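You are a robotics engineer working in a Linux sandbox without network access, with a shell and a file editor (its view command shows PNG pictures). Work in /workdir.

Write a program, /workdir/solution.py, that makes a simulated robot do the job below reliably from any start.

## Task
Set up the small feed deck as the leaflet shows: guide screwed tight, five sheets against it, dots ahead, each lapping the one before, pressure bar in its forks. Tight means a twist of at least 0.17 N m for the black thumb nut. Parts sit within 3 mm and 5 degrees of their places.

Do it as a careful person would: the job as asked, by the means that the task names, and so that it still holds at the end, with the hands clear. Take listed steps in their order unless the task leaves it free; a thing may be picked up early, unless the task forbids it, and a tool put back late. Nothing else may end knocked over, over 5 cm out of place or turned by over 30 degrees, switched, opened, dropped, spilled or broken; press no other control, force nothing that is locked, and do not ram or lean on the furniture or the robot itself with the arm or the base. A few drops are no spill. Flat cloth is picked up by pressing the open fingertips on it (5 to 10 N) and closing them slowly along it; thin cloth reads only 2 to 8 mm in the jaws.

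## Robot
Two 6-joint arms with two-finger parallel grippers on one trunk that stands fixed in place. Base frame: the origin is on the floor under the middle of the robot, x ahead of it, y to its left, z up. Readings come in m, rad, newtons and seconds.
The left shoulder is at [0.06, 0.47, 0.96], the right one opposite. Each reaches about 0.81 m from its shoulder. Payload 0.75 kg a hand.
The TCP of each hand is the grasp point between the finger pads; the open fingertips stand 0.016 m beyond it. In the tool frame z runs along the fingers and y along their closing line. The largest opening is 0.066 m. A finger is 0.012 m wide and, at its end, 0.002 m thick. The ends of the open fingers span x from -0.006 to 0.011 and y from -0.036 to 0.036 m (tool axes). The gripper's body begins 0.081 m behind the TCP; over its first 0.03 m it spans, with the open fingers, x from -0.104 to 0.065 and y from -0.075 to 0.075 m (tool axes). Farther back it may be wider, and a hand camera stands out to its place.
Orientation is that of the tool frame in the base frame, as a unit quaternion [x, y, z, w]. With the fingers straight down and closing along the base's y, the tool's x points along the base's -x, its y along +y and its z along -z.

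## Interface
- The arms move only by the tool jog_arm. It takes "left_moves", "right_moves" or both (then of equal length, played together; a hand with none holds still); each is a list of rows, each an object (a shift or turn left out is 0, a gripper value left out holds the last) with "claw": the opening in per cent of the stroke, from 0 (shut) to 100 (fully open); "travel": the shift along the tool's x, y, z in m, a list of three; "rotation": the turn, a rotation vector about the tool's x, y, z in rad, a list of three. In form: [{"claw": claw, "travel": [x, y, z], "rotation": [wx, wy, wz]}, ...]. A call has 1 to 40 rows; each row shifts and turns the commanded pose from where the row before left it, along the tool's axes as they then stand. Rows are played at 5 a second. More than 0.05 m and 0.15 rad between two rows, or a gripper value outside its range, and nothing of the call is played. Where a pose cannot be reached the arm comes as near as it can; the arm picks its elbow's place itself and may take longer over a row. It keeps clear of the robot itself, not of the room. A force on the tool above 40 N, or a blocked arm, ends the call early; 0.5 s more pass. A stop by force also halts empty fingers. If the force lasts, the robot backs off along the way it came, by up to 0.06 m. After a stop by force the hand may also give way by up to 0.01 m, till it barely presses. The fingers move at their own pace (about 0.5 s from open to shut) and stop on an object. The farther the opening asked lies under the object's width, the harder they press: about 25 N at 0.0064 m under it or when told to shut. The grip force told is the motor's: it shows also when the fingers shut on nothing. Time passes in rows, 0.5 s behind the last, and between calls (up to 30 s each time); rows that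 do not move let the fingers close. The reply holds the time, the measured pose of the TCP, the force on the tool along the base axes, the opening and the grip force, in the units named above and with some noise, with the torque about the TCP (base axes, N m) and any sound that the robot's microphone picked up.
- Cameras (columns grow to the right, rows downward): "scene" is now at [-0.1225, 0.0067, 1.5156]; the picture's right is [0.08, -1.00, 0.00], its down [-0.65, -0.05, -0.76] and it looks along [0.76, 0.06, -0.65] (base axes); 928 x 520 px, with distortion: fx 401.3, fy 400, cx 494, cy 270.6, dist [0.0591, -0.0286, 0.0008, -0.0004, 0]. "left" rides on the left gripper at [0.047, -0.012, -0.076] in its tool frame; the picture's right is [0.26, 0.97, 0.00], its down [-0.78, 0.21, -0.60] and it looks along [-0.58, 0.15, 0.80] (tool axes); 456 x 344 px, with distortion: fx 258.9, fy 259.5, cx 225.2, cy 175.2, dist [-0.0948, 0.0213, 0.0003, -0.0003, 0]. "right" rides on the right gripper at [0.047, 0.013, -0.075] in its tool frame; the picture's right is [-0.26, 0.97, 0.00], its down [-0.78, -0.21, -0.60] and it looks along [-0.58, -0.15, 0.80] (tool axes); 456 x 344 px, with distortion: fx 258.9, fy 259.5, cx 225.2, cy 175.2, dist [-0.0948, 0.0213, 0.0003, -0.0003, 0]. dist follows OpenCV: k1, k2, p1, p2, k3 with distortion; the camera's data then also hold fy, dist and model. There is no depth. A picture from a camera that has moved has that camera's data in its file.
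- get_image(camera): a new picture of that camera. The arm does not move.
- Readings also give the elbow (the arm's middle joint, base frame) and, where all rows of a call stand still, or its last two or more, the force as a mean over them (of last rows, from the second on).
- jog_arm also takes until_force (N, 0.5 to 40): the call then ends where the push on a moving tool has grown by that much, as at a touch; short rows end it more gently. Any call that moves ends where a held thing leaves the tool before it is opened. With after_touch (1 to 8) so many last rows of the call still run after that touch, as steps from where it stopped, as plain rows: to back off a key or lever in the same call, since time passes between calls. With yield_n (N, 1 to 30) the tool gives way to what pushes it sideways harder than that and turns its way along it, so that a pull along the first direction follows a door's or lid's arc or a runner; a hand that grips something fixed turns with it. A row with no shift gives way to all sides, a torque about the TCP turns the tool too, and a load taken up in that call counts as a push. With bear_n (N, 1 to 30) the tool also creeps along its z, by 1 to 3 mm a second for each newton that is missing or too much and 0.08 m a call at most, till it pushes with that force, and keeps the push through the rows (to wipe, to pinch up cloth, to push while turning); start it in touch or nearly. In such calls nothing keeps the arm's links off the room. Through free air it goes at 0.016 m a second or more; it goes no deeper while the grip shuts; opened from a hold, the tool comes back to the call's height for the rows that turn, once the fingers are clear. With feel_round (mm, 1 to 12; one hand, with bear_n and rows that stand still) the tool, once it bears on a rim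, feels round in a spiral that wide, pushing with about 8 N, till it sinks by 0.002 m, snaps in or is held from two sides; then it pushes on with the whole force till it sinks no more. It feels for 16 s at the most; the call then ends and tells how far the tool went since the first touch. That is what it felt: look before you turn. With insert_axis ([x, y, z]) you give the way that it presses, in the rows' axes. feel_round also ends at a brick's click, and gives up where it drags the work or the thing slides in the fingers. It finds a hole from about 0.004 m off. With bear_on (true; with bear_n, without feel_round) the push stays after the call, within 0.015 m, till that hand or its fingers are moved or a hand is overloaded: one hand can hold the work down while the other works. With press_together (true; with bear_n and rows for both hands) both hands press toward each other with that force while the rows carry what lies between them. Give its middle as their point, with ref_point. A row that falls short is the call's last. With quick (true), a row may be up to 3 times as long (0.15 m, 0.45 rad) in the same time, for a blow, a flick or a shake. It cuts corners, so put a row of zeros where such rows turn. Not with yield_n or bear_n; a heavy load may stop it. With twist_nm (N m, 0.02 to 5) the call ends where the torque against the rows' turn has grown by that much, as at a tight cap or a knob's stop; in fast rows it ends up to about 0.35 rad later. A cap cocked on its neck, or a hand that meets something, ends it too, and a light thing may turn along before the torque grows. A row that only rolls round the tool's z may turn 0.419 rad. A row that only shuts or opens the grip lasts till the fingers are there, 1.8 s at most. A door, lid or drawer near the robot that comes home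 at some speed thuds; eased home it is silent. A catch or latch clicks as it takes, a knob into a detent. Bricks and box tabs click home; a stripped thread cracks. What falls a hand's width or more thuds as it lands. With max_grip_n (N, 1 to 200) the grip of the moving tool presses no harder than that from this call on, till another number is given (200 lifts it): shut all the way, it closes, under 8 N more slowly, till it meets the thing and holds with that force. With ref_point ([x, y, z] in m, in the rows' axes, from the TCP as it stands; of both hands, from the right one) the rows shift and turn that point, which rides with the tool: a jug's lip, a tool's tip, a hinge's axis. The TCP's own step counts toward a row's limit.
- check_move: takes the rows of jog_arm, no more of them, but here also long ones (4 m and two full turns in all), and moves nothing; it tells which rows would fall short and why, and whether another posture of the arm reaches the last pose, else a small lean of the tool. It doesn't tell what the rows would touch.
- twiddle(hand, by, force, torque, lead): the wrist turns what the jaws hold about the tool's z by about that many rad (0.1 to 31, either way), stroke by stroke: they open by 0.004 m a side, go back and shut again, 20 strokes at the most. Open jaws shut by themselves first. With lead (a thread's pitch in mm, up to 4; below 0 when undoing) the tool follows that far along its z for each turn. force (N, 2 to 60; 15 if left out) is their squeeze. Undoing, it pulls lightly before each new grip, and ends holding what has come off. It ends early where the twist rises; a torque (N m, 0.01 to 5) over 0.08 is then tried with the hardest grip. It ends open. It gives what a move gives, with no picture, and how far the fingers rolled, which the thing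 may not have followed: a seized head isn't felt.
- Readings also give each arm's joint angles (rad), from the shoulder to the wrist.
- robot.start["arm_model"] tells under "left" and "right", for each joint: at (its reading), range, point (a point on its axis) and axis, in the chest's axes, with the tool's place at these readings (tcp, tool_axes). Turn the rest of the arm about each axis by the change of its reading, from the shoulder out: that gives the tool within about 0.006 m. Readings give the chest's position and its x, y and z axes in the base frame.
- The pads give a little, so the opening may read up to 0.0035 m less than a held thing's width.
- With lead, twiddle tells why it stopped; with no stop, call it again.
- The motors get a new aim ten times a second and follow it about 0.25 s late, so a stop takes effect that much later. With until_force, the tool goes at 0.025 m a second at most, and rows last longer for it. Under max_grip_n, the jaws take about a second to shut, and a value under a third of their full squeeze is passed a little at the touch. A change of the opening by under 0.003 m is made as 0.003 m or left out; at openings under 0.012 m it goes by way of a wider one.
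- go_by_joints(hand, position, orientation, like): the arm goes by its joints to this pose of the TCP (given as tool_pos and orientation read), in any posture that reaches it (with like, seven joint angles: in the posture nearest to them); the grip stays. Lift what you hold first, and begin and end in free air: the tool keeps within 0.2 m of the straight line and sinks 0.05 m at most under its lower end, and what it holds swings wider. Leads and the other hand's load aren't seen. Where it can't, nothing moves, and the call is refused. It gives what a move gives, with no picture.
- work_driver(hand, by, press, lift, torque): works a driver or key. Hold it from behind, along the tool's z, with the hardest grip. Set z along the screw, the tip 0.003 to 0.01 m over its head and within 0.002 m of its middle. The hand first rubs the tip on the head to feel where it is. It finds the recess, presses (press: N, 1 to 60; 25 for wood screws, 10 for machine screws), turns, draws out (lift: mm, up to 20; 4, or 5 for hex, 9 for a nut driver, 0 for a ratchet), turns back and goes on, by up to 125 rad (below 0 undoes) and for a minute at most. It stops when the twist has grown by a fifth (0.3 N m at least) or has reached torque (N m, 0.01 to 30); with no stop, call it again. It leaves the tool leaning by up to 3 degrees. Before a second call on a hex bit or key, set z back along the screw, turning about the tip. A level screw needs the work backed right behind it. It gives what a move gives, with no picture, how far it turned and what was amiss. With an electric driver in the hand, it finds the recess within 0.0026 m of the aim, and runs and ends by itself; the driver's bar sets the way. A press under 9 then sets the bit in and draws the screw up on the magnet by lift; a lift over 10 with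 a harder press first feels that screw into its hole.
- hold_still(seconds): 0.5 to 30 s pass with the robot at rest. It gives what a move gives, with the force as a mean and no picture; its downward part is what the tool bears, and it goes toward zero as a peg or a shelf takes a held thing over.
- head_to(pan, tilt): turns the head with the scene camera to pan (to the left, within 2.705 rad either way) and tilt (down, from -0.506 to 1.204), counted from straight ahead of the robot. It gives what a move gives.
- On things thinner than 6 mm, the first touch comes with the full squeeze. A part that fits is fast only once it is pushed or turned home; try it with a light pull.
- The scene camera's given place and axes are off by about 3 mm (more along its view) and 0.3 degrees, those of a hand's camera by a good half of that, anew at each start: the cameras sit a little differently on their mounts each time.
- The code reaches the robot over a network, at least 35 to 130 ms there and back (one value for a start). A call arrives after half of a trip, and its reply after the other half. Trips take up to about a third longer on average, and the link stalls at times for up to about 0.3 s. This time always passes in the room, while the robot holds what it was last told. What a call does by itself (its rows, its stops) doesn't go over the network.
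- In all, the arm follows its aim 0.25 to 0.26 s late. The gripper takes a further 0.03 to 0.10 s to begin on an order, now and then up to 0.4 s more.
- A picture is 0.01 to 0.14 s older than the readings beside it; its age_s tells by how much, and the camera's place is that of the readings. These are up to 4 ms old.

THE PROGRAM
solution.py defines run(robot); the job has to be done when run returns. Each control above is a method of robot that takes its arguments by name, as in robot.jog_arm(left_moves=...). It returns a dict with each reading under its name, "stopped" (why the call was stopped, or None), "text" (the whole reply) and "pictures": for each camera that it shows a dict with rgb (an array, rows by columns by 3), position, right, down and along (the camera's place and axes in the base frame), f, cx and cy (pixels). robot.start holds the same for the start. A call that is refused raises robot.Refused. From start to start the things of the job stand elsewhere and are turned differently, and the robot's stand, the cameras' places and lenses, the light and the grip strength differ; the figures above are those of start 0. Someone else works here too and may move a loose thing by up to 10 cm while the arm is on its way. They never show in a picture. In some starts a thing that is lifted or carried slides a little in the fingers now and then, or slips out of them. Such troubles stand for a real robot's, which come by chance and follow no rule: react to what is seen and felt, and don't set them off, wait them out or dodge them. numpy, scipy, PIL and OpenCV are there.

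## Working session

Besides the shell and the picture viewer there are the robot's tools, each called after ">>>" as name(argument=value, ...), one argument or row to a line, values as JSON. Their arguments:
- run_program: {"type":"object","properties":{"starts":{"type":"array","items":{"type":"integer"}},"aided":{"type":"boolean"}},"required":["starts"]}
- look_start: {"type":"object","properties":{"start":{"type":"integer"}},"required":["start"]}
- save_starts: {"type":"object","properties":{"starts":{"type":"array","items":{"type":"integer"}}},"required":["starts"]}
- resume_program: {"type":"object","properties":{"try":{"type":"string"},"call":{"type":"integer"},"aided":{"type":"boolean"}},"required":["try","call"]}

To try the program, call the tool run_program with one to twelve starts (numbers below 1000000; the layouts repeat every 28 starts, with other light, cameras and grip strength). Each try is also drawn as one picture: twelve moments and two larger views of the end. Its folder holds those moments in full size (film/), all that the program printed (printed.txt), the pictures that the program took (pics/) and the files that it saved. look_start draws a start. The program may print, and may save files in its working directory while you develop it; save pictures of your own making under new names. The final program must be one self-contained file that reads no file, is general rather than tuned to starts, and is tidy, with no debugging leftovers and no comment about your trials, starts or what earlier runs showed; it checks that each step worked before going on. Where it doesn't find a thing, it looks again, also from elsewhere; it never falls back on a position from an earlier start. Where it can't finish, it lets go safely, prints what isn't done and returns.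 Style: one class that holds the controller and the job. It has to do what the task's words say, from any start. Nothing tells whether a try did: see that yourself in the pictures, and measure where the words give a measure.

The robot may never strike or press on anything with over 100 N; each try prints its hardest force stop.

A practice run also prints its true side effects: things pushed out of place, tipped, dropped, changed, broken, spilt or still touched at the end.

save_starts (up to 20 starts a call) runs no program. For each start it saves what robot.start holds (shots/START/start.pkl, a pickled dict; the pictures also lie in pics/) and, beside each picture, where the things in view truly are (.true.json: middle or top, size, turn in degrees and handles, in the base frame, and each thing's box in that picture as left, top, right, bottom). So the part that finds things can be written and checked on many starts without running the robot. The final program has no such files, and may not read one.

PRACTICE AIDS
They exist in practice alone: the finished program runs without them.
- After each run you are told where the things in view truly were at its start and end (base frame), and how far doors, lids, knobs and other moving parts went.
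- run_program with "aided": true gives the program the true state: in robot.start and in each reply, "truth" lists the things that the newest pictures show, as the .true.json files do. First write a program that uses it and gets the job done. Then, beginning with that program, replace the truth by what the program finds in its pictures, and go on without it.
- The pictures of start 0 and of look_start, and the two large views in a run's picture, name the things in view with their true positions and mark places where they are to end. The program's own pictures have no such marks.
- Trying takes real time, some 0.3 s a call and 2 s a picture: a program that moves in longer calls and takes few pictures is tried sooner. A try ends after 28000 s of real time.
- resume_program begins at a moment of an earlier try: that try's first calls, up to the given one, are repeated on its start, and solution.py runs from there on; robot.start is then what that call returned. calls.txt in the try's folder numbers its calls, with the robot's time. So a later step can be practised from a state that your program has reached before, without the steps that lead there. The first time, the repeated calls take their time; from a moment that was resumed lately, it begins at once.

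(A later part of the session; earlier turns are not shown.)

```bash
cd /workdir && cat job3.py main.py kinds.py shapes.py
```

```text
    # ------------------------------------------------------------ the guide

    def fit_guide(self):
        """Stirs the guide on the tops of the studs till both holes take them, and lowers it onto the bed."""
        place = self.deck @ GUIDE_PLACE
        guide = self.part_for('guide', KINDS.guide, place)
        if not self.lies_at(guide, place):
            arm = self.fetch(guide, place).arm
            aim = place @ pose_at((0, 0, 2, -2)[self.setbacks % 4], 0, 0)
            self.insert(arm, aim, (26, 23, 20.5, 18), 0.8, 0.4, 1.5)
            for height, radius in ((16, 2.0), (14.5, 3.0), (13, 3.5)):
                self.stir(arm, radius * MM, 0.012)
                self.insert(arm, aim, [height], 1.5, 0.8, 2.0)
            self.insert(arm, place, [10], 2.0, 1.0)
            if not self.lower(arm, place, (7, 4, 0.5), 2.0, 1.0) and self.pried(arm, 0.7):
                raise RuntimeError('the guide is jammed on the studs')
            self.let_go(arm, guide.kind.release)
            self.confirm(guide, place)
        guide.pose = place

    # ------------------------------------------------------------ the nuts

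    def on_thread(self, stud, turns):
        """The pose of a nut that has made so many turns on a stud."""
        return self.deck @ pose_at(*stud, BED + PLATE + max(THREAD - turns, 0))

    def set_nut(self, stud):
        """Puts a nut on the tip of a stud, where it drops onto the start of the thread."""
        top, start = self.deck @ pose_at(*stud, STUD_TOP), self.on_thread(stud, 0)
        nut = self.part_for(stud, KINDS.nut, start)
        nut.turns = 0.0
        if self.lies_at(nut, start):
            return
        plan = self.fetch(nut, top)
        arm = plan.arm

        def sunk():
            return (top[2, 3] - nut.pose[2, 3]) / MM

        for _ in range(4):
            self.go(arm, shifted(plan.end @ arm.grip, 0.012 * UP), 0.01)
            self.check_hold(arm)
            self.insert(arm, plan.end, (9, 6, 3), 0.6, 3)
            self.steer(arm, [joints_to(arm, shifted(arm.tool, -depth * MM * UP)) for depth in (3, 6, 9)])
            if sunk() < 4:
                down = (-UP @ arm.tool[:3, :3]).tolist()
                self.play(arm, [arm.aim] * 5, bear_n=5, feel_round=4, insert_axis=down)
                self.forget_aim(arm)
            if sunk() >= 4:
                break
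        else:
            raise RuntimeError('the nut did not find its stud')
        self.let_go(arm, nut.kind.release)
        self.confirm(nut, start)

    def plan_strokes(self, nut):
        """The arm and the grip that turn a nut farthest at a stroke, and the headings between which they do."""
        pace = np.radians(3)
        best, headings = SimpleNamespace(cost=np.inf), np.arange(-70, 71) * pace
        for arm in self.arms:
            outward = nut.pose[:3, 3] - shoulder_of(arm.side)
            middle = np.argmin(np.abs(headings - np.arctan2(outward[1], outward[0]) + yaw_of(nut.pose)))
            for pitch, floor in STROKE_GRIPS:
                grip, ends = grip_at(-2 if pitch == 0 else 0, 0, floor, 0, pitch), []
                for way in (1, -1):
                    count = 0
                    for heading in headings[middle::way][:42 if pitch == 0 else 23]:
                        tool = nut.pose @ frame(axes=about('z', heading)) @ grip
                        if strain(arm, tool) == np.inf or not self.clear(tool, nut.kind.release, nut, nut.pose):
                            break
                        count += 1
                    ends.append(headings[middle] + way * pace * (count - 1))
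                cost = 230 / (ends[0] - ends[1]) + 2 * pitch + 20 * floor if ends[0] > ends[1] + 0.4 else np.inf
                if cost < best.cost:
                    best = SimpleNamespace(cost=cost, arm=arm, grip=grip, first=ends[0], last=ends[1])
        return best

    def swing(self, nut, plan, heading):
        """The tool's poses on its way round a nut to a heading."""
        now = self.heading_on(nut, plan)
        return [nut.pose @ frame(axes=about('z', angle)) @ plan.grip
                for angle in np.linspace(now, heading, int(abs(heading - now) / 0.13) + 2)[1:]]

    @staticmethod
    def heading_on(nut, plan):
        middle = (plan.first + plan.last) / 2
        return middle + yaw_of(frame(axes=about('z', -middle)) @ inverse(nut.pose) @ plan.arm.tool @ inverse(plan.grip))

    def take_nut(self, nut, plan, heading):
        """Opens the fingers, swings them round a nut to a heading and grips it there."""
        for _ in range(3):
            poses = self.swing(nut, plan, heading)
            self.follow(plan.arm, [nut.kind.release] + poses)
            self.reach(plan.arm, poses[-1], 1.6, 1.6, 4)
            self.set_opening(plan.arm, 0.0, max_grip_n=nut.kind.force)
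            if self.holds(plan.arm, nut.kind):
                return
        nut.lost = True
        raise RuntimeError('the nut was not between the fingers')

    def stroke(self, nut, plan, angle, **options):
        """Turns the gripped nut clockwise by up to this angle; gives the twist at the end, or None after a stop."""
        start = self.heading_on(nut, plan)
        poses = self.swing(nut, plan, max(start - angle, plan.last))
        reply = self.steer(plan.arm, [joints_to(plan.arm, pose) for pose in poses], **options)[0]
        if reply['stopped'] and 'torque' not in reply['stopped']:
            raise RuntimeError('the turning of the nut was stopped: ' + reply['stopped'])
        nut.turns += (start - self.heading_on(nut, plan)) / (2 * np.pi)
        return None if reply['stopped'] else reply[plan.arm.name + '_wrist_torque'][2]

    def tighten(self, nut, plan):
        """Grips a snug nut anew and turns it on in small steps; gives the hardest twist that two readings agree on."""
        self.take_nut(nut, plan, min(max(self.heading_on(nut, plan), plan.last + 0.7), plan.first))
        twists = [0.0]
        for _ in range(8):
            twists = sorted(twists + [self.stroke(nut, plan, 0.06) or 0.0])[-2:]
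            if twists[0] > AMPLE:
                break
        return np.mean(twists)

    def screw_nut(self, stud):
        """Runs a nut down stroke by stroke till it is snug, and then twists it tight."""
        seat = self.on_thread(stud, THREAD)
        nut = self.part_for(stud, KINDS.nut, self.on_thread(stud, self.part_of(stud).turns))
        if np.linalg.norm(gap(nut.pose, seat)[:2]) > 8 * MM:
            self.set_nut(stud)
        nut.pose = seat
        plan = self.plan_strokes(nut)
        if plan.cost == np.inf:
            raise RuntimeError('no hand can turn the nut')
        nut.pose = self.on_thread(stud, min(nut.turns, THREAD - 1))
        arm, grip = plan.arm, frame(axes=about('z', plan.first)) @ plan.grip
        self.travel(arm, self.vantage(nut.pose @ grip, nut))
        self.locate_hand(arm, self.look(arm))
        self.come_down(arm, nut, grip, nut.kind.release, watch=False)
        friction, twist, limit = [0.08], 0.0, max(nut.turns + 0.7, THREAD + 1.7)
        while twist < TIGHT or nut.turns < THREAD - 1:
            if nut.turns > limit:
                raise RuntimeError('the nut does not come tight')
            nut.pose = self.on_thread(stud, min(nut.turns, THREAD - 1))
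            idle = None
            if twist < SNUG:
                self.take_nut(nut, plan, plan.first)
                idle = self.stroke(nut, plan, 2 * np.pi, twist_nm=SNUG)
            if idle is None or nut.turns > THREAD - 0.1:
                twist = self.tighten(nut, plan) - np.median(friction)
            elif nut.turns < THREAD - 1:
                friction.append(idle)
        self.let_go(arm, nut.kind.release)
        self.confirm(nut, seat)
        nut.pose, nut.landmark = seat, True

    # ------------------------------------------------------------ the sheets and the bar

    def sheet_place(self, number):
        """Against the guide, with the tail at a red mark and the front edge on the sheet before."""
        lap = np.degrees(np.arcsin(SHEET_THICKNESS / SHEET_STEP)) if number else 0.0
        return self.deck @ pose_at(TAILS[number] + SHEET_HALF_WIDTH, SHEET_Y, BELT, -90) @ raised_ways([0], [lap])[0][1]

    def push_sheet(self, sheet, place):
        """Pushes a sheet that lies a little short of its place ahead by its tail, with the shut fingertips."""
        short, aside = (inverse(self.deck)[:3, :3] @ gap(sheet.pose, place)[:3])[:2]
        if not 1.2 * MM < short < 0.012 or abs(aside) > 2.4 * MM or abs(gap(sheet.pose, place)[5]) > 0.06:
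            return False
        level = frame([*sheet.pose[:2, 3], self.ground() + BELT * MM], about('z', yaw_of(sheet.pose)))
        options = [(cost + strain(arm, level @ tip), arm, level @ tip) for cost, tip in PUSH_TIPS for arm in self.arms
                   if self.clear(level @ tip, 0.0, sheet, sheet.pose)]
        cost, arm, start = min(options, key=lambda option: option[0], default=(np.inf, None, None))
        if cost == np.inf:
            return False
        self.travel(arm, self.vantage(start, sheet))
        self.locate_hand(arm, self.look(arm))
        self.come_down(arm, sheet, inverse(sheet.pose) @ start, 0.0, watch=False)
        for left in (2.5, 1.0, 0.0):
            end = shifted(start, (PUSH_GAP * MM + short - left * MM) * self.deck[:3, 0])
            self.settle(arm, end, (0.5, 2), 1.5, 2, tries=3)
        self.go(arm, start, 0.004)
        self.let_go(arm, 0.0)
        return True

    def lay_sheet(self, sheet, place):
        """Lowers a sheet beside the guide, moves it up to the wall and lets go."""
        plan = self.fetch(sheet, place)
        arm, aside = plan.arm, shifted(plan.end, -2 * MM * self.deck[:3, 1])
        self.insert(arm, aside, (20, 12, 6), 1.2, 0.8, 2)
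        self.check_hold(arm)
        self.insert(arm, aside, [1.5], 1.0, 0.6, 2)
        self.reach(arm, shifted(plan.end, 0.7 * MM * self.deck[:3, 1]) @ arm.grip, (0.6, 1.0), 1.4, 0.6)
        self.let_go(arm, sheet.kind.release)

    def fit_bar(self, bar, place):
        """Lowers the pressure bar into both forks."""
        plan = self.fetch(bar, place)
        self.insert(plan.arm, plan.end, (26, 20), 0.8, 0.3)
        self.check_hold(plan.arm)
        self.insert(plan.arm, plan.end, (17, 14), 0.7, 0.3)
        self.insert(plan.arm, plan.end, (10, 6, 3), 1.2, 0.5)
        self.settle(plan.arm, shifted(plan.end, MM * UP) @ plan.arm.grip, (1.5, 0.6), 1.5, 0.6, tries=5)
        self.let_go(plan.arm, bar.kind.release)

    def put_aside(self, part):
        """Takes a part off the deck, back to where it first lay or to a stage on the board."""
        if part.lost:
            self.search(part)
        places = [part.home] + [self.deck @ stage for stage in part.kind.stages if stage[2, 3] < BED * MM]
        place = min(places, key=lambda place: self.plan_move(part, part.pose, place).cost)
        plan = self.fetch(part, place)
        self.put_down(plan.arm, plan.end)
        part.pose = place

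    def lay(self, layer):
        """Sees to it that a sheet, or on top of them the bar, lies at its place. What is in its way is taken off first."""
        kind, place = (KINDS.sheet, self.sheet_place(layer)) if layer < len(TAILS) else (KINDS.bar, self.deck @ BAR_PLACE)
        part = self.part_for(layer, kind, place)
        if self.lies_at(part, place):
            return
        for other in [other for above in range(len(TAILS), layer, -1) for other in self.on_deck() if other.task == above]:
            self.put_aside(other)
        if kind is KINDS.bar:
            self.fit_bar(part, place)
        elif not self.push_sheet(part, place):
            self.lay_sheet(part, place)
        self.confirm(part, place)

    def stack(self, count, check=False):
        """Lays what is missing of so many layers; after a setback, or when asked to, it looks them all over again."""
        for layer in range(count):
            if not (self.part_of(layer) and self.part_of(layer).placed):
                self.lay(layer)
        for layer in range(count if check or self.setbacks else 0):
            self.lay(layer)

    # ------------------------------------------------------------ the whole job

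    def free_hands(self):
        """Puts back what a hand still holds, draws the hands up and opens them."""
        for arm in self.arms:
            if arm.held:
                pose, tool = arm.origin
                self.go(arm, shifted(arm.tool, 0.03 * UP), 0.01)
                self.travel(arm, shifted(tool, 0.03 * UP))
                arm.grip = inverse(pose) @ tool
                self.put_down(arm, shifted(pose, 2 * MM * UP))
            elif arm.tool[2, 3] < self.ground() + 0.1:
                self.let_go(arm, min(arm.width + 0.016, FULL_OPENING))
            elif arm.width < FULL_OPENING - 3 * MM:
                self.set_opening(arm, FULL_OPENING)

    def attempt(self, step, *arguments):
        """Tries a step till it works; after a setback it first frees the hands and looks at the deck anew."""
        reasons = []
        while len(reasons) < ATTEMPTS and all(reasons.count(reason) < REPEATS for reason in reasons):
            self.setbacks = len(reasons)
            try:
                if self.setbacks:
                    self.free_hands()
                    self.find_deck()
                step(*arguments)
                return True
            except (RuntimeError, self.robot.Refused) as setback:
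                print('Setback: %s.' % setback)
                reasons.append(str(setback))
        return False

    def steps(self):
        steps = [('finding the deck and the parts', self.survey), ('the guide on its studs', self.fit_guide)]
        for name, stud in zip(('far', 'near'), STUDS):
            steps += [('the %s nut on its stud' % name, self.set_nut, stud), ('the %s nut tight' % name, self.screw_nut, stud)]
        layers = ['sheet %d' % (number + 1) for number in range(len(TAILS))] + ['the pressure bar in its forks']
        steps += [(name, self.stack, number + 1) for number, name in enumerate(layers)]
        return steps + [('the last check of the sheets and the bar', self.stack, len(layers), True)]

    def withdraw(self):
        self.free_hands()
        for arm in self.arms:
            if not arm.parked:
                self.park(arm)

    def run(self):
        steps = self.steps()
        while steps and self.attempt(*steps[0][1:]):
            steps.pop(0)
        self.attempt(self.withdraw)
        print('Not done: %s.' % ', '.join(step[0] for step in steps) if steps else 'The feed deck is set up.')


def run(robot):
    FeedDeckJob(robot).run()


# ---------------------------------------------------------------- how each kind of part is held and put down

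def spread_of(level, height, tilt, yaw):
    """Covariance of a pose from its likely errors in mm and degrees."""
    return np.diag(np.r_[np.array([level, level, height]) * MM, np.radians([tilt, tilt, yaw])] ** 2)


def pose_at(x, y, z, yaw=0.0):
    """A level pose from mm and degrees."""
    return frame(np.array([x, y, z]) * MM, about('z', np.radians(yaw)))


def turned_ways(axis, degrees, price):
    """Turns of a part about one of its own axes, each with its cost."""
    return [(price * (angle / 45) ** 2, frame(axes=about(axis, np.radians(angle)))) for angle in degrees]


def raised_ways(lifts, rolls):
    """Poses from which a sheet may be let go: lifted a little, and with its front edge tipped up."""
    rear = np.array([0, -SHEET_HALF_WIDTH * MM, 0])
    return [(lift / 8 + (roll / 13) ** 2, nudged(np.eye(4), np.r_[0, 0, lift * MM, np.radians(roll), 0, 0], rear))
            for lift in lifts for roll in rolls]


# grips: where the tool may hold the part; ways and releases: how else the part may be posed at its pick and its
# place; stages: where on the deck it may be put down between two grips; play: how it may sit in the fingers;
# limits: how far it may be seen off its place (along its x, y and z in mm, turned in degrees); twins: other poses
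# in which it looks much the same; shows: the least share of its edges that a hand's camera finds.
AS_IT_IS = turned_ways('z', [0], 0)
ANY_HEADING = turned_ways('z', range(-135, 136, 15), 0.02)
BAR_LYING = frame([0, 0, 22 * MM], about('y', -0.044))
KINDS = SimpleNamespace(
    guide=SimpleNamespace(
        name='guide', solids=GUIDE, fitted=FITTED_GUIDE, lying=pose_at(0, 0, 0.5), round=False, limits=(4, 4, 3, 2.5),
        twins=[pose_at(0, 0, 0, 180)], shows=0.55,
        width=3 * MM, opening=26 * MM, release=20 * MM, force=200, play=(1, 0.5, 0.6, 3, 1, 0.7),
        grips=[((pitch / 35) ** 2 + (x / 25) ** 2, grip_at(x, WALL_Y, PLATE + 3, 0, pitch))
               for x in (0, -15, -30) for pitch in (0, 10, 20, 30, 38, 45, -12, -25)],
        ways=AS_IT_IS, releases=AS_IT_IS, stages=[pose_at(-5, y, BELT) for y in (-30, 16, -76)]),
    nut=SimpleNamespace(
        name='nut', solids=NUT, fitted=NUT, lying=pose_at(0, 0, 0.5), round=True, limits=(4, 4, 3, 180),
        twins=[], shows=0.5,
        width=24.2 * MM, opening=40 * MM, release=34 * MM, force=200, play=(1.5, 0.5, 0.4, 0.3, 0.5, 0.3),
        grips=[((pitch / 22) ** 2, grip_at(1, 0, 3.5, 0, pitch)) for pitch in (0, 10, 20, 28, 35, 42, 48, -15, -30)],
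        ways=ANY_HEADING, releases=ANY_HEADING, stages=[pose_at(-90, y, BELT) for y in (32, 0, -60, -92)]),
    sheet=SimpleNamespace(
        name='sheet', solids=SHEET, fitted=SHEET, lying=pose_at(0, 0, 8.8), round=False, limits=(2.2, 2.2, 2.5, 3.5),
        twins=[pose_at(0, 0, 0, 180), pose_at(38, 0, 0), pose_at(-38, 0, 0)], shows=0.55,
        width=54.4 * MM, opening=FULL_OPENING, release=FULL_OPENING, force=8, play=(2, 1, 1.5, 1, 2, 1),
        grips=[((pitch / 40) ** 2 + (x / 35) ** 2, grip_at(x * way, 0, -2.5, 90 - 90 * way, pitch))
               for way in (1, -1) for x in (0, -10, -28, -45, -66, 10, 28) for pitch in (0, 12, 22, 32, 40, -15)]
        + [(8 + (pitch / 25) ** 2 + (x / 25) ** 2, grip_at(x * way, 0, 1.5, 90 - 90 * way, pitch))
           for way in (1, -1) for x in (0, -20) for pitch in (0, 12, 22, 32, 40)],
        ways=AS_IT_IS, releases=raised_ways((2, 4.5, 7, 10), (0, 5, 10, 15, 20)),
        stages=[pose_at(x, y, BELT, -90) for x in (-100, -55) for y in (-36, -45)]),
    bar=SimpleNamespace(
        name='bar', solids=BAR, fitted=BAR, lying=BAR_LYING, round=False, limits=(2.2, 4.5, 3, 1.5),
        twins=[pose_at(60, 0, 0, 180), pose_at(60, 0, 0), pose_at(-60, 0, 0)], shows=0.42,
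        width=8 * MM, opening=24 * MM, release=20 * MM, force=200, play=(2, 0.5, 1.5, 0.3, 3, 0.7),
        grips=[((pitch / 30) ** 2 + abs(x - 30) / 100, grip_at(x + 0.25 * pitch * way, 0, -9, 90 - 90 * way, pitch))
               for way in (1, -1) for x in (30, -28) for pitch in (0, 10, 20, -10, -20, -28)],
        ways=turned_ways('x', (0, 15, -15, 30, -30), 2), releases=turned_ways('x', range(-48, 49, 8), 1.5),
        stages=[pose_at(-40, y, 0) @ BAR_LYING for y in (-230, -290)]))
STROKE_GRIPS = [(pitch, 3.5) for pitch in (0, 10, 18, 25, 31, 37, 43, 48, 52, 56)] + [(pitch, 6) for pitch in (39, 42, 45, 48)]
GUIDE_PLACE, BAR_PLACE = pose_at(2.4, 78.5, BED), pose_at(FORK_X, 0, 66, -90)

# Where the shut fingertips stand behind the tail of a sheet before they push it, and the gap to it (mm).
PUSH_GAP = 4.0
PUSH_TIPS = [((pitch / 30) ** 2, grip_at(0, -SHEET_HALF_WIDTH - PUSH_GAP - 3, -2, heading, pitch))
             for heading in (0, 180) for pitch in (0, 12, 22, 32, 40)]


def misfit(kind, pose, place):
    """How far a part lies from its place, as a share of its limits."""
    axes = 1 if kind is KINDS.bar else 3
    turned = np.arccos(np.clip((pose[:3, :axes] * place[:3, :axes]).sum(0).min(), -1, 1))
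    shares = np.r_[carry(inverse(place), pose[:3, 3]) / MM, np.degrees(turned)] / kind.limits
    return max(np.hypot(*shares[:2]), *np.abs(shares[2:]))


# ---------------------------------------------------------------- the parts (mm, in their own frames)

# Colours under neutral light; only their ratios count. 'any' makes no edges.
COLOURS = dict(bed=(215, 205, 200), belt=(58, 80, 50), blue=(22, 80, 160), stop=(66, 58, 56), mat=(108, 120, 102),
               steel=(70, 68, 66), red=(195, 60, 55), alu=(160, 155, 150), nut=(42, 40, 40), paper=(236, 225, 205),
               dot=(145, 35, 32), rubber=(75, 42, 32), brass=(170, 128, 50), black=(12, 12, 12), any=(np.nan,) * 3)

# Deck: origin on the board under its middle, x along the feed, y to the left.
BED, BELT, STUD_TOP, FORK_TOP = 37.0, 41.1, 55.0, 75.0
STUDS = ((47.4, 90), (-77.6, 90))
TAILS = tuple(73.1 - 45 * i for i in range(5))
FORK_X = 107.3
DECK = ([box((-115, 141.5), (-117.5, 117.5), (22, BED), 'bed'),
         box((128.4, 138.4), (-115.6, 45.6), (BED, 48.7), 'stop'),
         box((-144.3, -138.7), (-130, 130), (3, 22.8), 'blue'),
         rod(1, (-124, BED - 11), 11, (-117.5, 117.5), 'any')]
        + [box((-122, 128.4), (y - 9.95, y + 9.95), (BED, BELT), 'belt') for y in (32, 0, -60, -92)]
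        + [box((-138.7, 145.2), (side * 117.5, side * 130.2), (3, BED), 'blue') for side in (1, -1)]
        + [box((95.9, 118.6), (side * 112.5, side * 129.5), (BED, FORK_TOP), 'blue') for side in (1, -1)]
        + [rod(2, stud, 2.95, (BED, STUD_TOP), 'steel') for stud in STUDS]
        + [box((x - 0.8, x + 0.8), (-117.5, -110.5), (BED, BED + 0.05), 'red') for x in TAILS])
DECK_BLOCK = [box((-144.3, 145.2), (-130.2, 130.2), (0, BED), 'any')]
BOARD = [box((-175, 385), (-400, 400), (-6, 0), 'mat')]

# Guide: origin under its middle, the wall on its right. On the bed, the wall's shadow blurs its edges.
WALL_Y, WALL_TOP, PLATE = -26.0, 21.0, 3.0
HOLES = ((45, 11.5), (-80, 11.5))
GUIDE = ([box((-109.8, 109.8), (-24.5, 27.4), (0, PLATE), 'alu'), box((-109.8, 109.8), (-27.4, -24.5), (0, WALL_TOP), 'alu')]
         + [rod(2, hole, 3.5, (PLATE, PLATE + 0.05), 'belt') for hole in HOLES])
FITTED_GUIDE = [GUIDE[0], box((-109.8, 109.8), (-27.4, -24.5), (0, WALL_TOP), 'any')]

# Nut: origin in the middle of its underside.
NUT_HEIGHT = 14.0
NUT = [rod(2, (0, 0), 12, (4.3, NUT_HEIGHT), 'nut'), rod(2, (0, 0), 7, (0, 4.3), 'nut'),
       rod(2, (0, 0), 3.35, (NUT_HEIGHT, NUT_HEIGHT + 0.05), 'black')]

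# Sheet: origin in the middle of its underside, x along it, the dots on its left.
SHEET_THICKNESS, SHEET_HALF_WIDTH = 2.6, 27.2
SHEET = ([box((-80.2, 80.2), (-SHEET_HALF_WIDTH, SHEET_HALF_WIDTH), (0, SHEET_THICKNESS), 'paper')]
         + [rod(2, (x, 17), 4.1, (SHEET_THICKNESS, SHEET_THICKNESS + 0.05), 'dot') for x in (-57, -19, 19, 57)])
STAND = [box((x - 4, x + 4), (-18, 18), (0, 8.6), 'any') for x in (-55, 55)]

# Bar: origin in the middle of its shaft, x along it toward the short end.
BAR = ([rod(0, (0, 0), 4, (-122, 122), 'steel')]
       + [rod(0, (0, 0), 21.5, (x - 5, x + 5), 'rubber') for x in (0, 60)]
       + [rod(0, (0, 0), 8, (x - 9, x + 9), 'brass') for x in (0, 60)])

# The room: about how high the board lies, and the plate that the arms stand on (base frame, m).
TABLE_HEIGHT = 0.74
PLATE_FRONT, PLATE_TOP = 0.18, 0.828
ARM_PLATE = [box((-300, 1000 * PLATE_FRONT), (-610, 610), (780, 1000 * PLATE_TOP), 'any')], np.eye(4)

# Leaflet: it leans back from this pose in the deck's frame.
LEAFLET = [box((0, 20), (-212, 212), (0, 330), 'paper')], frame([0.182, 0, 0], about('y', 0.63))

# Where the parts belong on the deck (mm), how much thread a nut runs down, and twists for it (N m).
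SHEET_Y, SHEET_STEP = -29.8, 45.0
THREAD, SNUG, TIGHT, AMPLE = 6.3, 0.13, 0.18, 0.37
STAGING_COST, CLEARLY = 4.0, 0.13
ATTEMPTS, REPEATS = 14, 6
WHOLE_BOARD = (0.22, 0.45)
```

```bash
cd /workdir && cat arm.py devlib.py ed.py
```

```text
# ---------------------------------------------------------------- the arms

DOWN = np.diag([-1.0, 1.0, -1.0])
FULL_OPENING = 0.066
PAD = np.array([2, 0, 10]) * MM
WRIST_REACH = 0.594
JOINT_LOW = np.array([-3.0, -1.75, 0.3, -2.0, 0.25, -2.95])
JOINT_HIGH = np.array([3.0, 1.19, 2.95, 2.0, 2.12, 2.95])
JOINT_PLAY = np.array([0.0045, 0.011, 0.0075, 0.003, 0.003, 0.008])
SAG = np.array([0, -0.02, -0.006, 0, 0, 0])
JOINT_LEVER = np.array([0.5, 0.55, 0.35, 0.2, 0.2, 0.06])

# Lines on the outline of an open finger (tool axes, mm): for the one farther from the camera, and the nearer one.
OUTLINE = (((-2.86, 33, 12), (-14.17, 33, -42)), ((0, 33, 16.42), (7, 33, 16.41)), ((9.3, 33.24, 13), (17.2, 48.86, -25))), \
          (((-1.62, 33, 12), (-6.46, 33, -42)), ((0, 33, 15.39), (7, 33, 15.05)), ((9.3, 34.63, 13), (17.2, 50.14, -25)))


def shoulder_of(side):
    return np.array([0.06, -0.47 * side, 0.96])


def forward(side, joints):
    """The tool's pose at these joint angles, and how it shifts and turns with each of them."""
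    shoulder = shoulder_of(side)
    upper = about('z', side * joints[0]) @ about('y', joints[1])
    fore = upper @ about('y', joints[2])
    rolled = fore @ about('z', side * joints[3])
    hand = rolled @ about('y', joints[4]) @ about('z', side * joints[5])
    elbow = shoulder + upper @ [0.06, 0, 0.3]
    wrist = elbow + 0.3 * fore[:, 2]
    tool = wrist + 0.2 * hand[:, 2]
    axes = np.array([side * UP, upper[:, 1], upper[:, 1], side * fore[:, 2], rolled[:, 1], side * hand[:, 2]])
    levers = tool - np.array([shoulder, shoulder, elbow, wrist, wrist, wrist])
    return frame(tool, hand), np.c_[np.cross(axes, levers), axes].T


def wrist_of(side, pose):
    return pose[:3, 3] - 0.2 * pose[:3, 2] - shoulder_of(side)


def joints_for(side, pose):
    wrist, upper, crank = wrist_of(side, pose), np.hypot(0.3, 0.06), np.arctan2(0.06, 0.3)
    heading = np.arctan2(wrist[1], wrist[0])
    bend = np.arccos(np.clip((wrist @ wrist - upper ** 2 - 0.09) / (0.6 * upper), -1, 1))
    lean = np.arctan2(np.hypot(*wrist[:2]), wrist[2]) - np.arctan2(0.3 * np.sin(bend), upper + 0.3 * np.cos(bend))
    hand = (about('z', heading) @ about('y', lean + bend)).T @ pose[:3, :3]
    return np.array([side * heading, lean - crank, bend + crank, side * np.arctan2(hand[1, 2], hand[0, 2]),
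                     np.arccos(np.clip(hand[2, 2], -1, 1)), side * np.arctan2(hand[2, 1], -hand[2, 0])])


def drawn_in(side, pose, limit):
    """The pose, moved level toward the shoulder as far as needed to reach it."""
    wrist = wrist_of(side, pose)
    excess = np.hypot(*wrist[:2]) - np.sqrt(limit ** 2 - wrist[2] ** 2)
    return shifted(pose, -max(excess, 0) * unit(wrist * [1, 1, 0]))


def tool_axes(heading, pitch=0.0, roll=0.0):
    """Fingers down, then pitched ahead and rolled to the left, for a hand that faces this heading."""
    return about('z', heading) @ about('x', roll) @ about('y', -pitch) @ DOWN


def way_out(tool):
    """The direction nearest to straight up in which the fingers slide off what is between them."""
    return unit(UP - tool[2, 1] * tool[:3, 1])


def between(start, end, pace, turn_pace=0.12):
    """Poses at even steps on the straight way to the end."""
    step = gap(start, end)
    count = int(max(np.linalg.norm(step[:3]) / pace, np.linalg.norm(step[3:]) / turn_pace)) + 1
    return [nudged(start, step * (i + 1) / count, start[:3, 3]) for i in range(count)]


def hand_points(opening):
    """Points on the hand (tool axes), and how far each should keep from things."""
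    points = []
    for z in (16, 12, 8, 3, -3, -10, -18, -28, -38, -48, -58, -66):
        back, front = np.interp(-z, (-16, 66), (-5, -17)), np.interp(-z, (-16, 25, 50, 66), (9, 18, 30, 24))
        thickness = np.interp(-z, (-16, 25, 45), (2, 16, 27))
        points += [(x, side * (opening / MM / 2 + y), z) for x in (back, (back + front) / 2, front)
                   for y in (0, thickness) for side in (-1, 1)]
    points += [(x, y, z) for x in (-30, 0, 30) for y in np.arange(-75, 76, 15) for z in (-81, -100)]
    points += [(x, y, z) for x in (-104, -70, 48, 65) for y in (-30, -10, 10, 30) for z in (-81, -111)]
    points += [(x, y, z) for x in (-35, 35) for y in (-35, 35) for z in (-140, -170, -200)]
    points = np.array(points) * MM
    return points, np.interp(-points[:, 2], (-0.016, 0.02, 0.08), (0.8 * MM, 3 * MM, 6 * MM))


OPEN_HAND = hand_points(FULL_OPENING)[0]


def grip_at(x, y, floor, heading, pitch):
    """The tool's pose with the pads at a place (mm) and the fingertips down to a level; angles in degrees."""
    axes = tool_axes(np.radians(heading), np.radians(pitch))
    height = floor + 6 * abs(axes[2, 2]) + 7 * abs(axes[2, 0])
    return frame(np.array([x, y, height]) * MM - axes @ PAD, axes)


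def outline_edges(view, tool, near_side):
    """The open fingers' outline as expected edges."""
    points, pixels, normals = [], [], []
    for side in (-1, 1):
        middle = project(view, carry(tool, np.array([5, 36 * side, -5]) * MM))
        for ends, count in zip(OUTLINE[int(side == near_side)], (16, 5, 12)):
            line = carry(tool, np.linspace(*np.array(ends) * [1, side, 1] * MM, count))
            spots = project(view, line)
            normal = unit(np.gradient(spots, axis=0))[:, ::-1] * [-1, 1]
            points.append(line), pixels.append(spots)
            normals.append(normal * np.sign(((spots - middle) * normal).sum()))
    shade = np.ones((sum(map(len, points)), 3))
    return SimpleNamespace(points=np.vstack(points), pixels=np.vstack(pixels), normals=np.vstack(normals),
                           outer=110 * shade, inner=30 * shade)


def mount_from_fingers(views, mount):
    """Where the camera truly sits on the tool, from pictures that show the open fingers."""
    mount = mount.copy()
    for reach in (14, 10, 6, 4, 3, 2):
        firmness, pull = np.eye(3) / (3 * MM) ** 2, np.zeros(3)
        for view in views:
            view = SimpleNamespace(**{**vars(view), 'pose': mount})
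            edges = outline_edges(view, np.eye(4), np.sign(mount[1, 3]))
            offsets, sureness = find_edges(view, edges, reach)
            slopes = edge_slopes(view, edges, np.zeros(3))[:, :3]
            weights = sureness / (1 + (offsets / (0.5 * reach)) ** 2) ** 2 * (edges.pixels[:, 1] < len(view.rgb) - 5)
            firmness += slopes.T @ (slopes * weights[:, None])
            pull += slopes.T @ (weights * offsets)
        mount[:3, 3] -= np.linalg.solve(firmness, pull)
    return mount


# ================================================================ development only
import pickle, time, copy, traceback, os
np.set_printoptions(suppress=True, precision=2, linewidth=200)
LOG = []      # pictures
STATE = {'calls': 0}
_print = print
TRACE = open('trace.txt', 'w')


def print(*a, loud=False, **k):
    _print(*a, file=TRACE, flush=True, **k)
    if loud or STATE.get('loud', True) or str(a[0]).startswith(('Setback', 'Not done', 'The feed')):
        _print(*a, **k)


def mm(pose):
    return np.r_[pose[:3, 3] * 1000, np.degrees(turn_of(pose))]


def gmm(a, b):
    g = gap(a, b)
    return np.r_[g[:3] * 1000, np.degrees(g[3:])]


RNG = np.random.default_rng()


def inject(kw):
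    job = STATE.get('job')
    arm = next((a for a in job.arms if a.held), None) if job else None
    if arm is None:
        STATE['fuse'] = None
        return False
    rows = kw.get(arm.name + '_moves')
    kind = arm.held.kind
    if STATE.get('fuse') is None:
        go = RNG.random() < DROPS.get(kind.name, 0) and STATE.get('dropped', 0) < DROPS.get('max', 5) and STATE.get('n' + kind.name, 0) < DROPS.get('each', 3)
        STATE['fuse'] = int(RNG.integers(*DROPS.get('rows', (2, 26)))) if go else 10 ** 6
    if not rows or 'bear_n' in kw:
        return False
    if STATE['fuse'] >= len(rows):
        STATE['fuse'] -= len(rows)
        return False
    k = STATE['fuse']
    STATE['fuse'] = 10 ** 6
    STATE['dropped'] = STATE.get('dropped', 0) + 1
    STATE['n' + kind.name] = STATE.get('n' + kind.name, 0) + 1
    rows = [dict(r) for r in rows[:k + 3]]
    rows[k]['claw'] = min(100.0, 100 * (kind.width + 0.012) / 0.066)
    kw[arm.name + '_moves'] = rows + [{}, {'claw': 0.0}]
    print('   INJECT drop of %s at call %d row %d' % (kind.name, STATE['calls'] + 1, k))
    STATE.setdefault('drops', []).append(kind.name[0])
    return True


class Spy:
    def __init__(self, robot):
        self._r = robot
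        self.start = robot.start
        self.Refused = robot.Refused
        self.last = robot.start
        self.truth = robot.start.get('truth')

    def __getattr__(self, name):
        f = getattr(self._r, name)

        def call(**kw):
            cut = inject(kw) if name == 'jog_arm' else False
            r = f(**kw)
            if cut:
                r['stopped'] = 'the held thing has left the tool (injected)'
            STATE['calls'] += 1
            if 'truth' in r:
                self.truth = r['truth']
            if name == 'get_image':
                LOG.append(dict(call=STATE['calls'], cam=kw['camera'], picture=r['pictures'][kw['camera']], truth=r.get('truth'), fits=[],
                                last={k: v for k, v in self.last.items() if k not in ('pictures', 'truth', 'text')}))
            elif 'time_s' in r:
                self.last = r
                if r.get('stopped'):
                    print('   [%d] %s stopped: %s' % (STATE['calls'], name, r['stopped']))
                if 'out of reach' in r['text']:
                    print('   [%d] CLIP %s' % (STATE['calls'], [l for l in r['text'].split('\n') if 'out of reach' in l][0][-110:]))
                if 'sound' in r and r['sound']:
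                    print('   [%d] sound: %s' % (STATE['calls'], r['sound']))
            return r
        return call


_fit_edges = fit_edges


def fit_edges(view, fitted, others, pivot, spread, *a, **k):
    r = _fit_edges(view, fitted, others, pivot, spread, *a, **k)
    for i in range(len(LOG) - 1, max(-1, len(LOG) - 8), -1):
        e = LOG[i]
        if e['picture']['rgb'].shape == view.rgb.shape and np.array_equal(e['picture']['rgb'][::40, ::40], view.rgb[::40, ::40]):
            name = next((n for n in ('DECK', 'GUIDE', 'FITTED_GUIDE', 'NUT', 'SHEET', 'BAR') if len(globals()[n]) == len(fitted[0][0]) and np.allclose(globals()[n][0].high, fitted[0][0][0].high)), '?')
            e['fits'].append(dict(name=name, pose=view.pose.copy(), hidden=view.hidden, fitted=copy.deepcopy([p for _, p in fitted]), step=r.step, share=r.share, count=r.count,
                                  pivot=np.array(pivot), spread=spread,
                                  px=r.edges.pixels if hasattr(r, 'edges') else np.zeros((0, 2)), good=r.good))
            if STATE.get('verbose', True):
                print('      pic %d %s fit %s share %.2f n %d step %s' % (i, e['cam'], name, r.share, r.count, np.r_[r.step[:3] * 1000, np.degrees(r.step[3:])].round(1)))
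            break
    return r


def checkpoint(job, name):
    state = {k: v for k, v in vars(job).items() if k != 'robot'}
    pickle.dump((STATE['calls'], state), open('ck_%s.pkl' % name, 'wb'))
    print('== checkpoint %s at call %d, t %.0f' % (name, STATE['calls'], job.robot.last['time_s']))


def restore(cls, robot, path):
    job = cls.__new__(cls)
    STATE['calls'], state = pickle.load(open(path, 'rb'))
    vars(job).update(state)
    job.robot = robot
    for p in job.parts:
        p.kind = getattr(KINDS, p.kind.name)
    return job


def part_of(job, name, i=0):
    return [p for p in job.parts if p.kind.name == name][i]


def ondeck(job, pose):
    return mm(inverse(job.deck) @ pose)


def truth_of(job, name, near=None):
    T = [t for t in (job.robot.truth or []) if name in t['name']]
    if near is not None:
        T.sort(key=lambda t: np.linalg.norm(np.array(t['centre']) - near))
    return T


def run(robot):
    spy = Spy(robot)
    t0 = time.process_time()
    try:
        dev_run(spy)
    except Exception:
        print(traceback.format_exc()[-700:], loud=True)
    finally:
        pickle.dump(LOG, open('log.pkl', 'wb'))
        print('calls %d pictures %d cpu %.0f t %.0f' % (STATE['calls'], len(LOG), time.process_time() - t0, spy.last['time_s']), loud=True)


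def tr(job, name, near=None):
    return [(t['centre'], t['yaw'], t['tilt']) for t in truth_of(job, name, near)[:1]]
def sub(path, a, b, count=1):
    s=open(path).read()
    assert a in s, (path, a[:70])
    open(path,'w').write(s.replace(a,b,count))
def span(path, start, end, new):
    """replace from start (incl.) up to end (excl.)"""
    s=open(path).read()
    i=s.index(start); j=s.index(end,i+1) if end else len(s)
    open(path,'w').write(s[:i]+new+s[j:])
```

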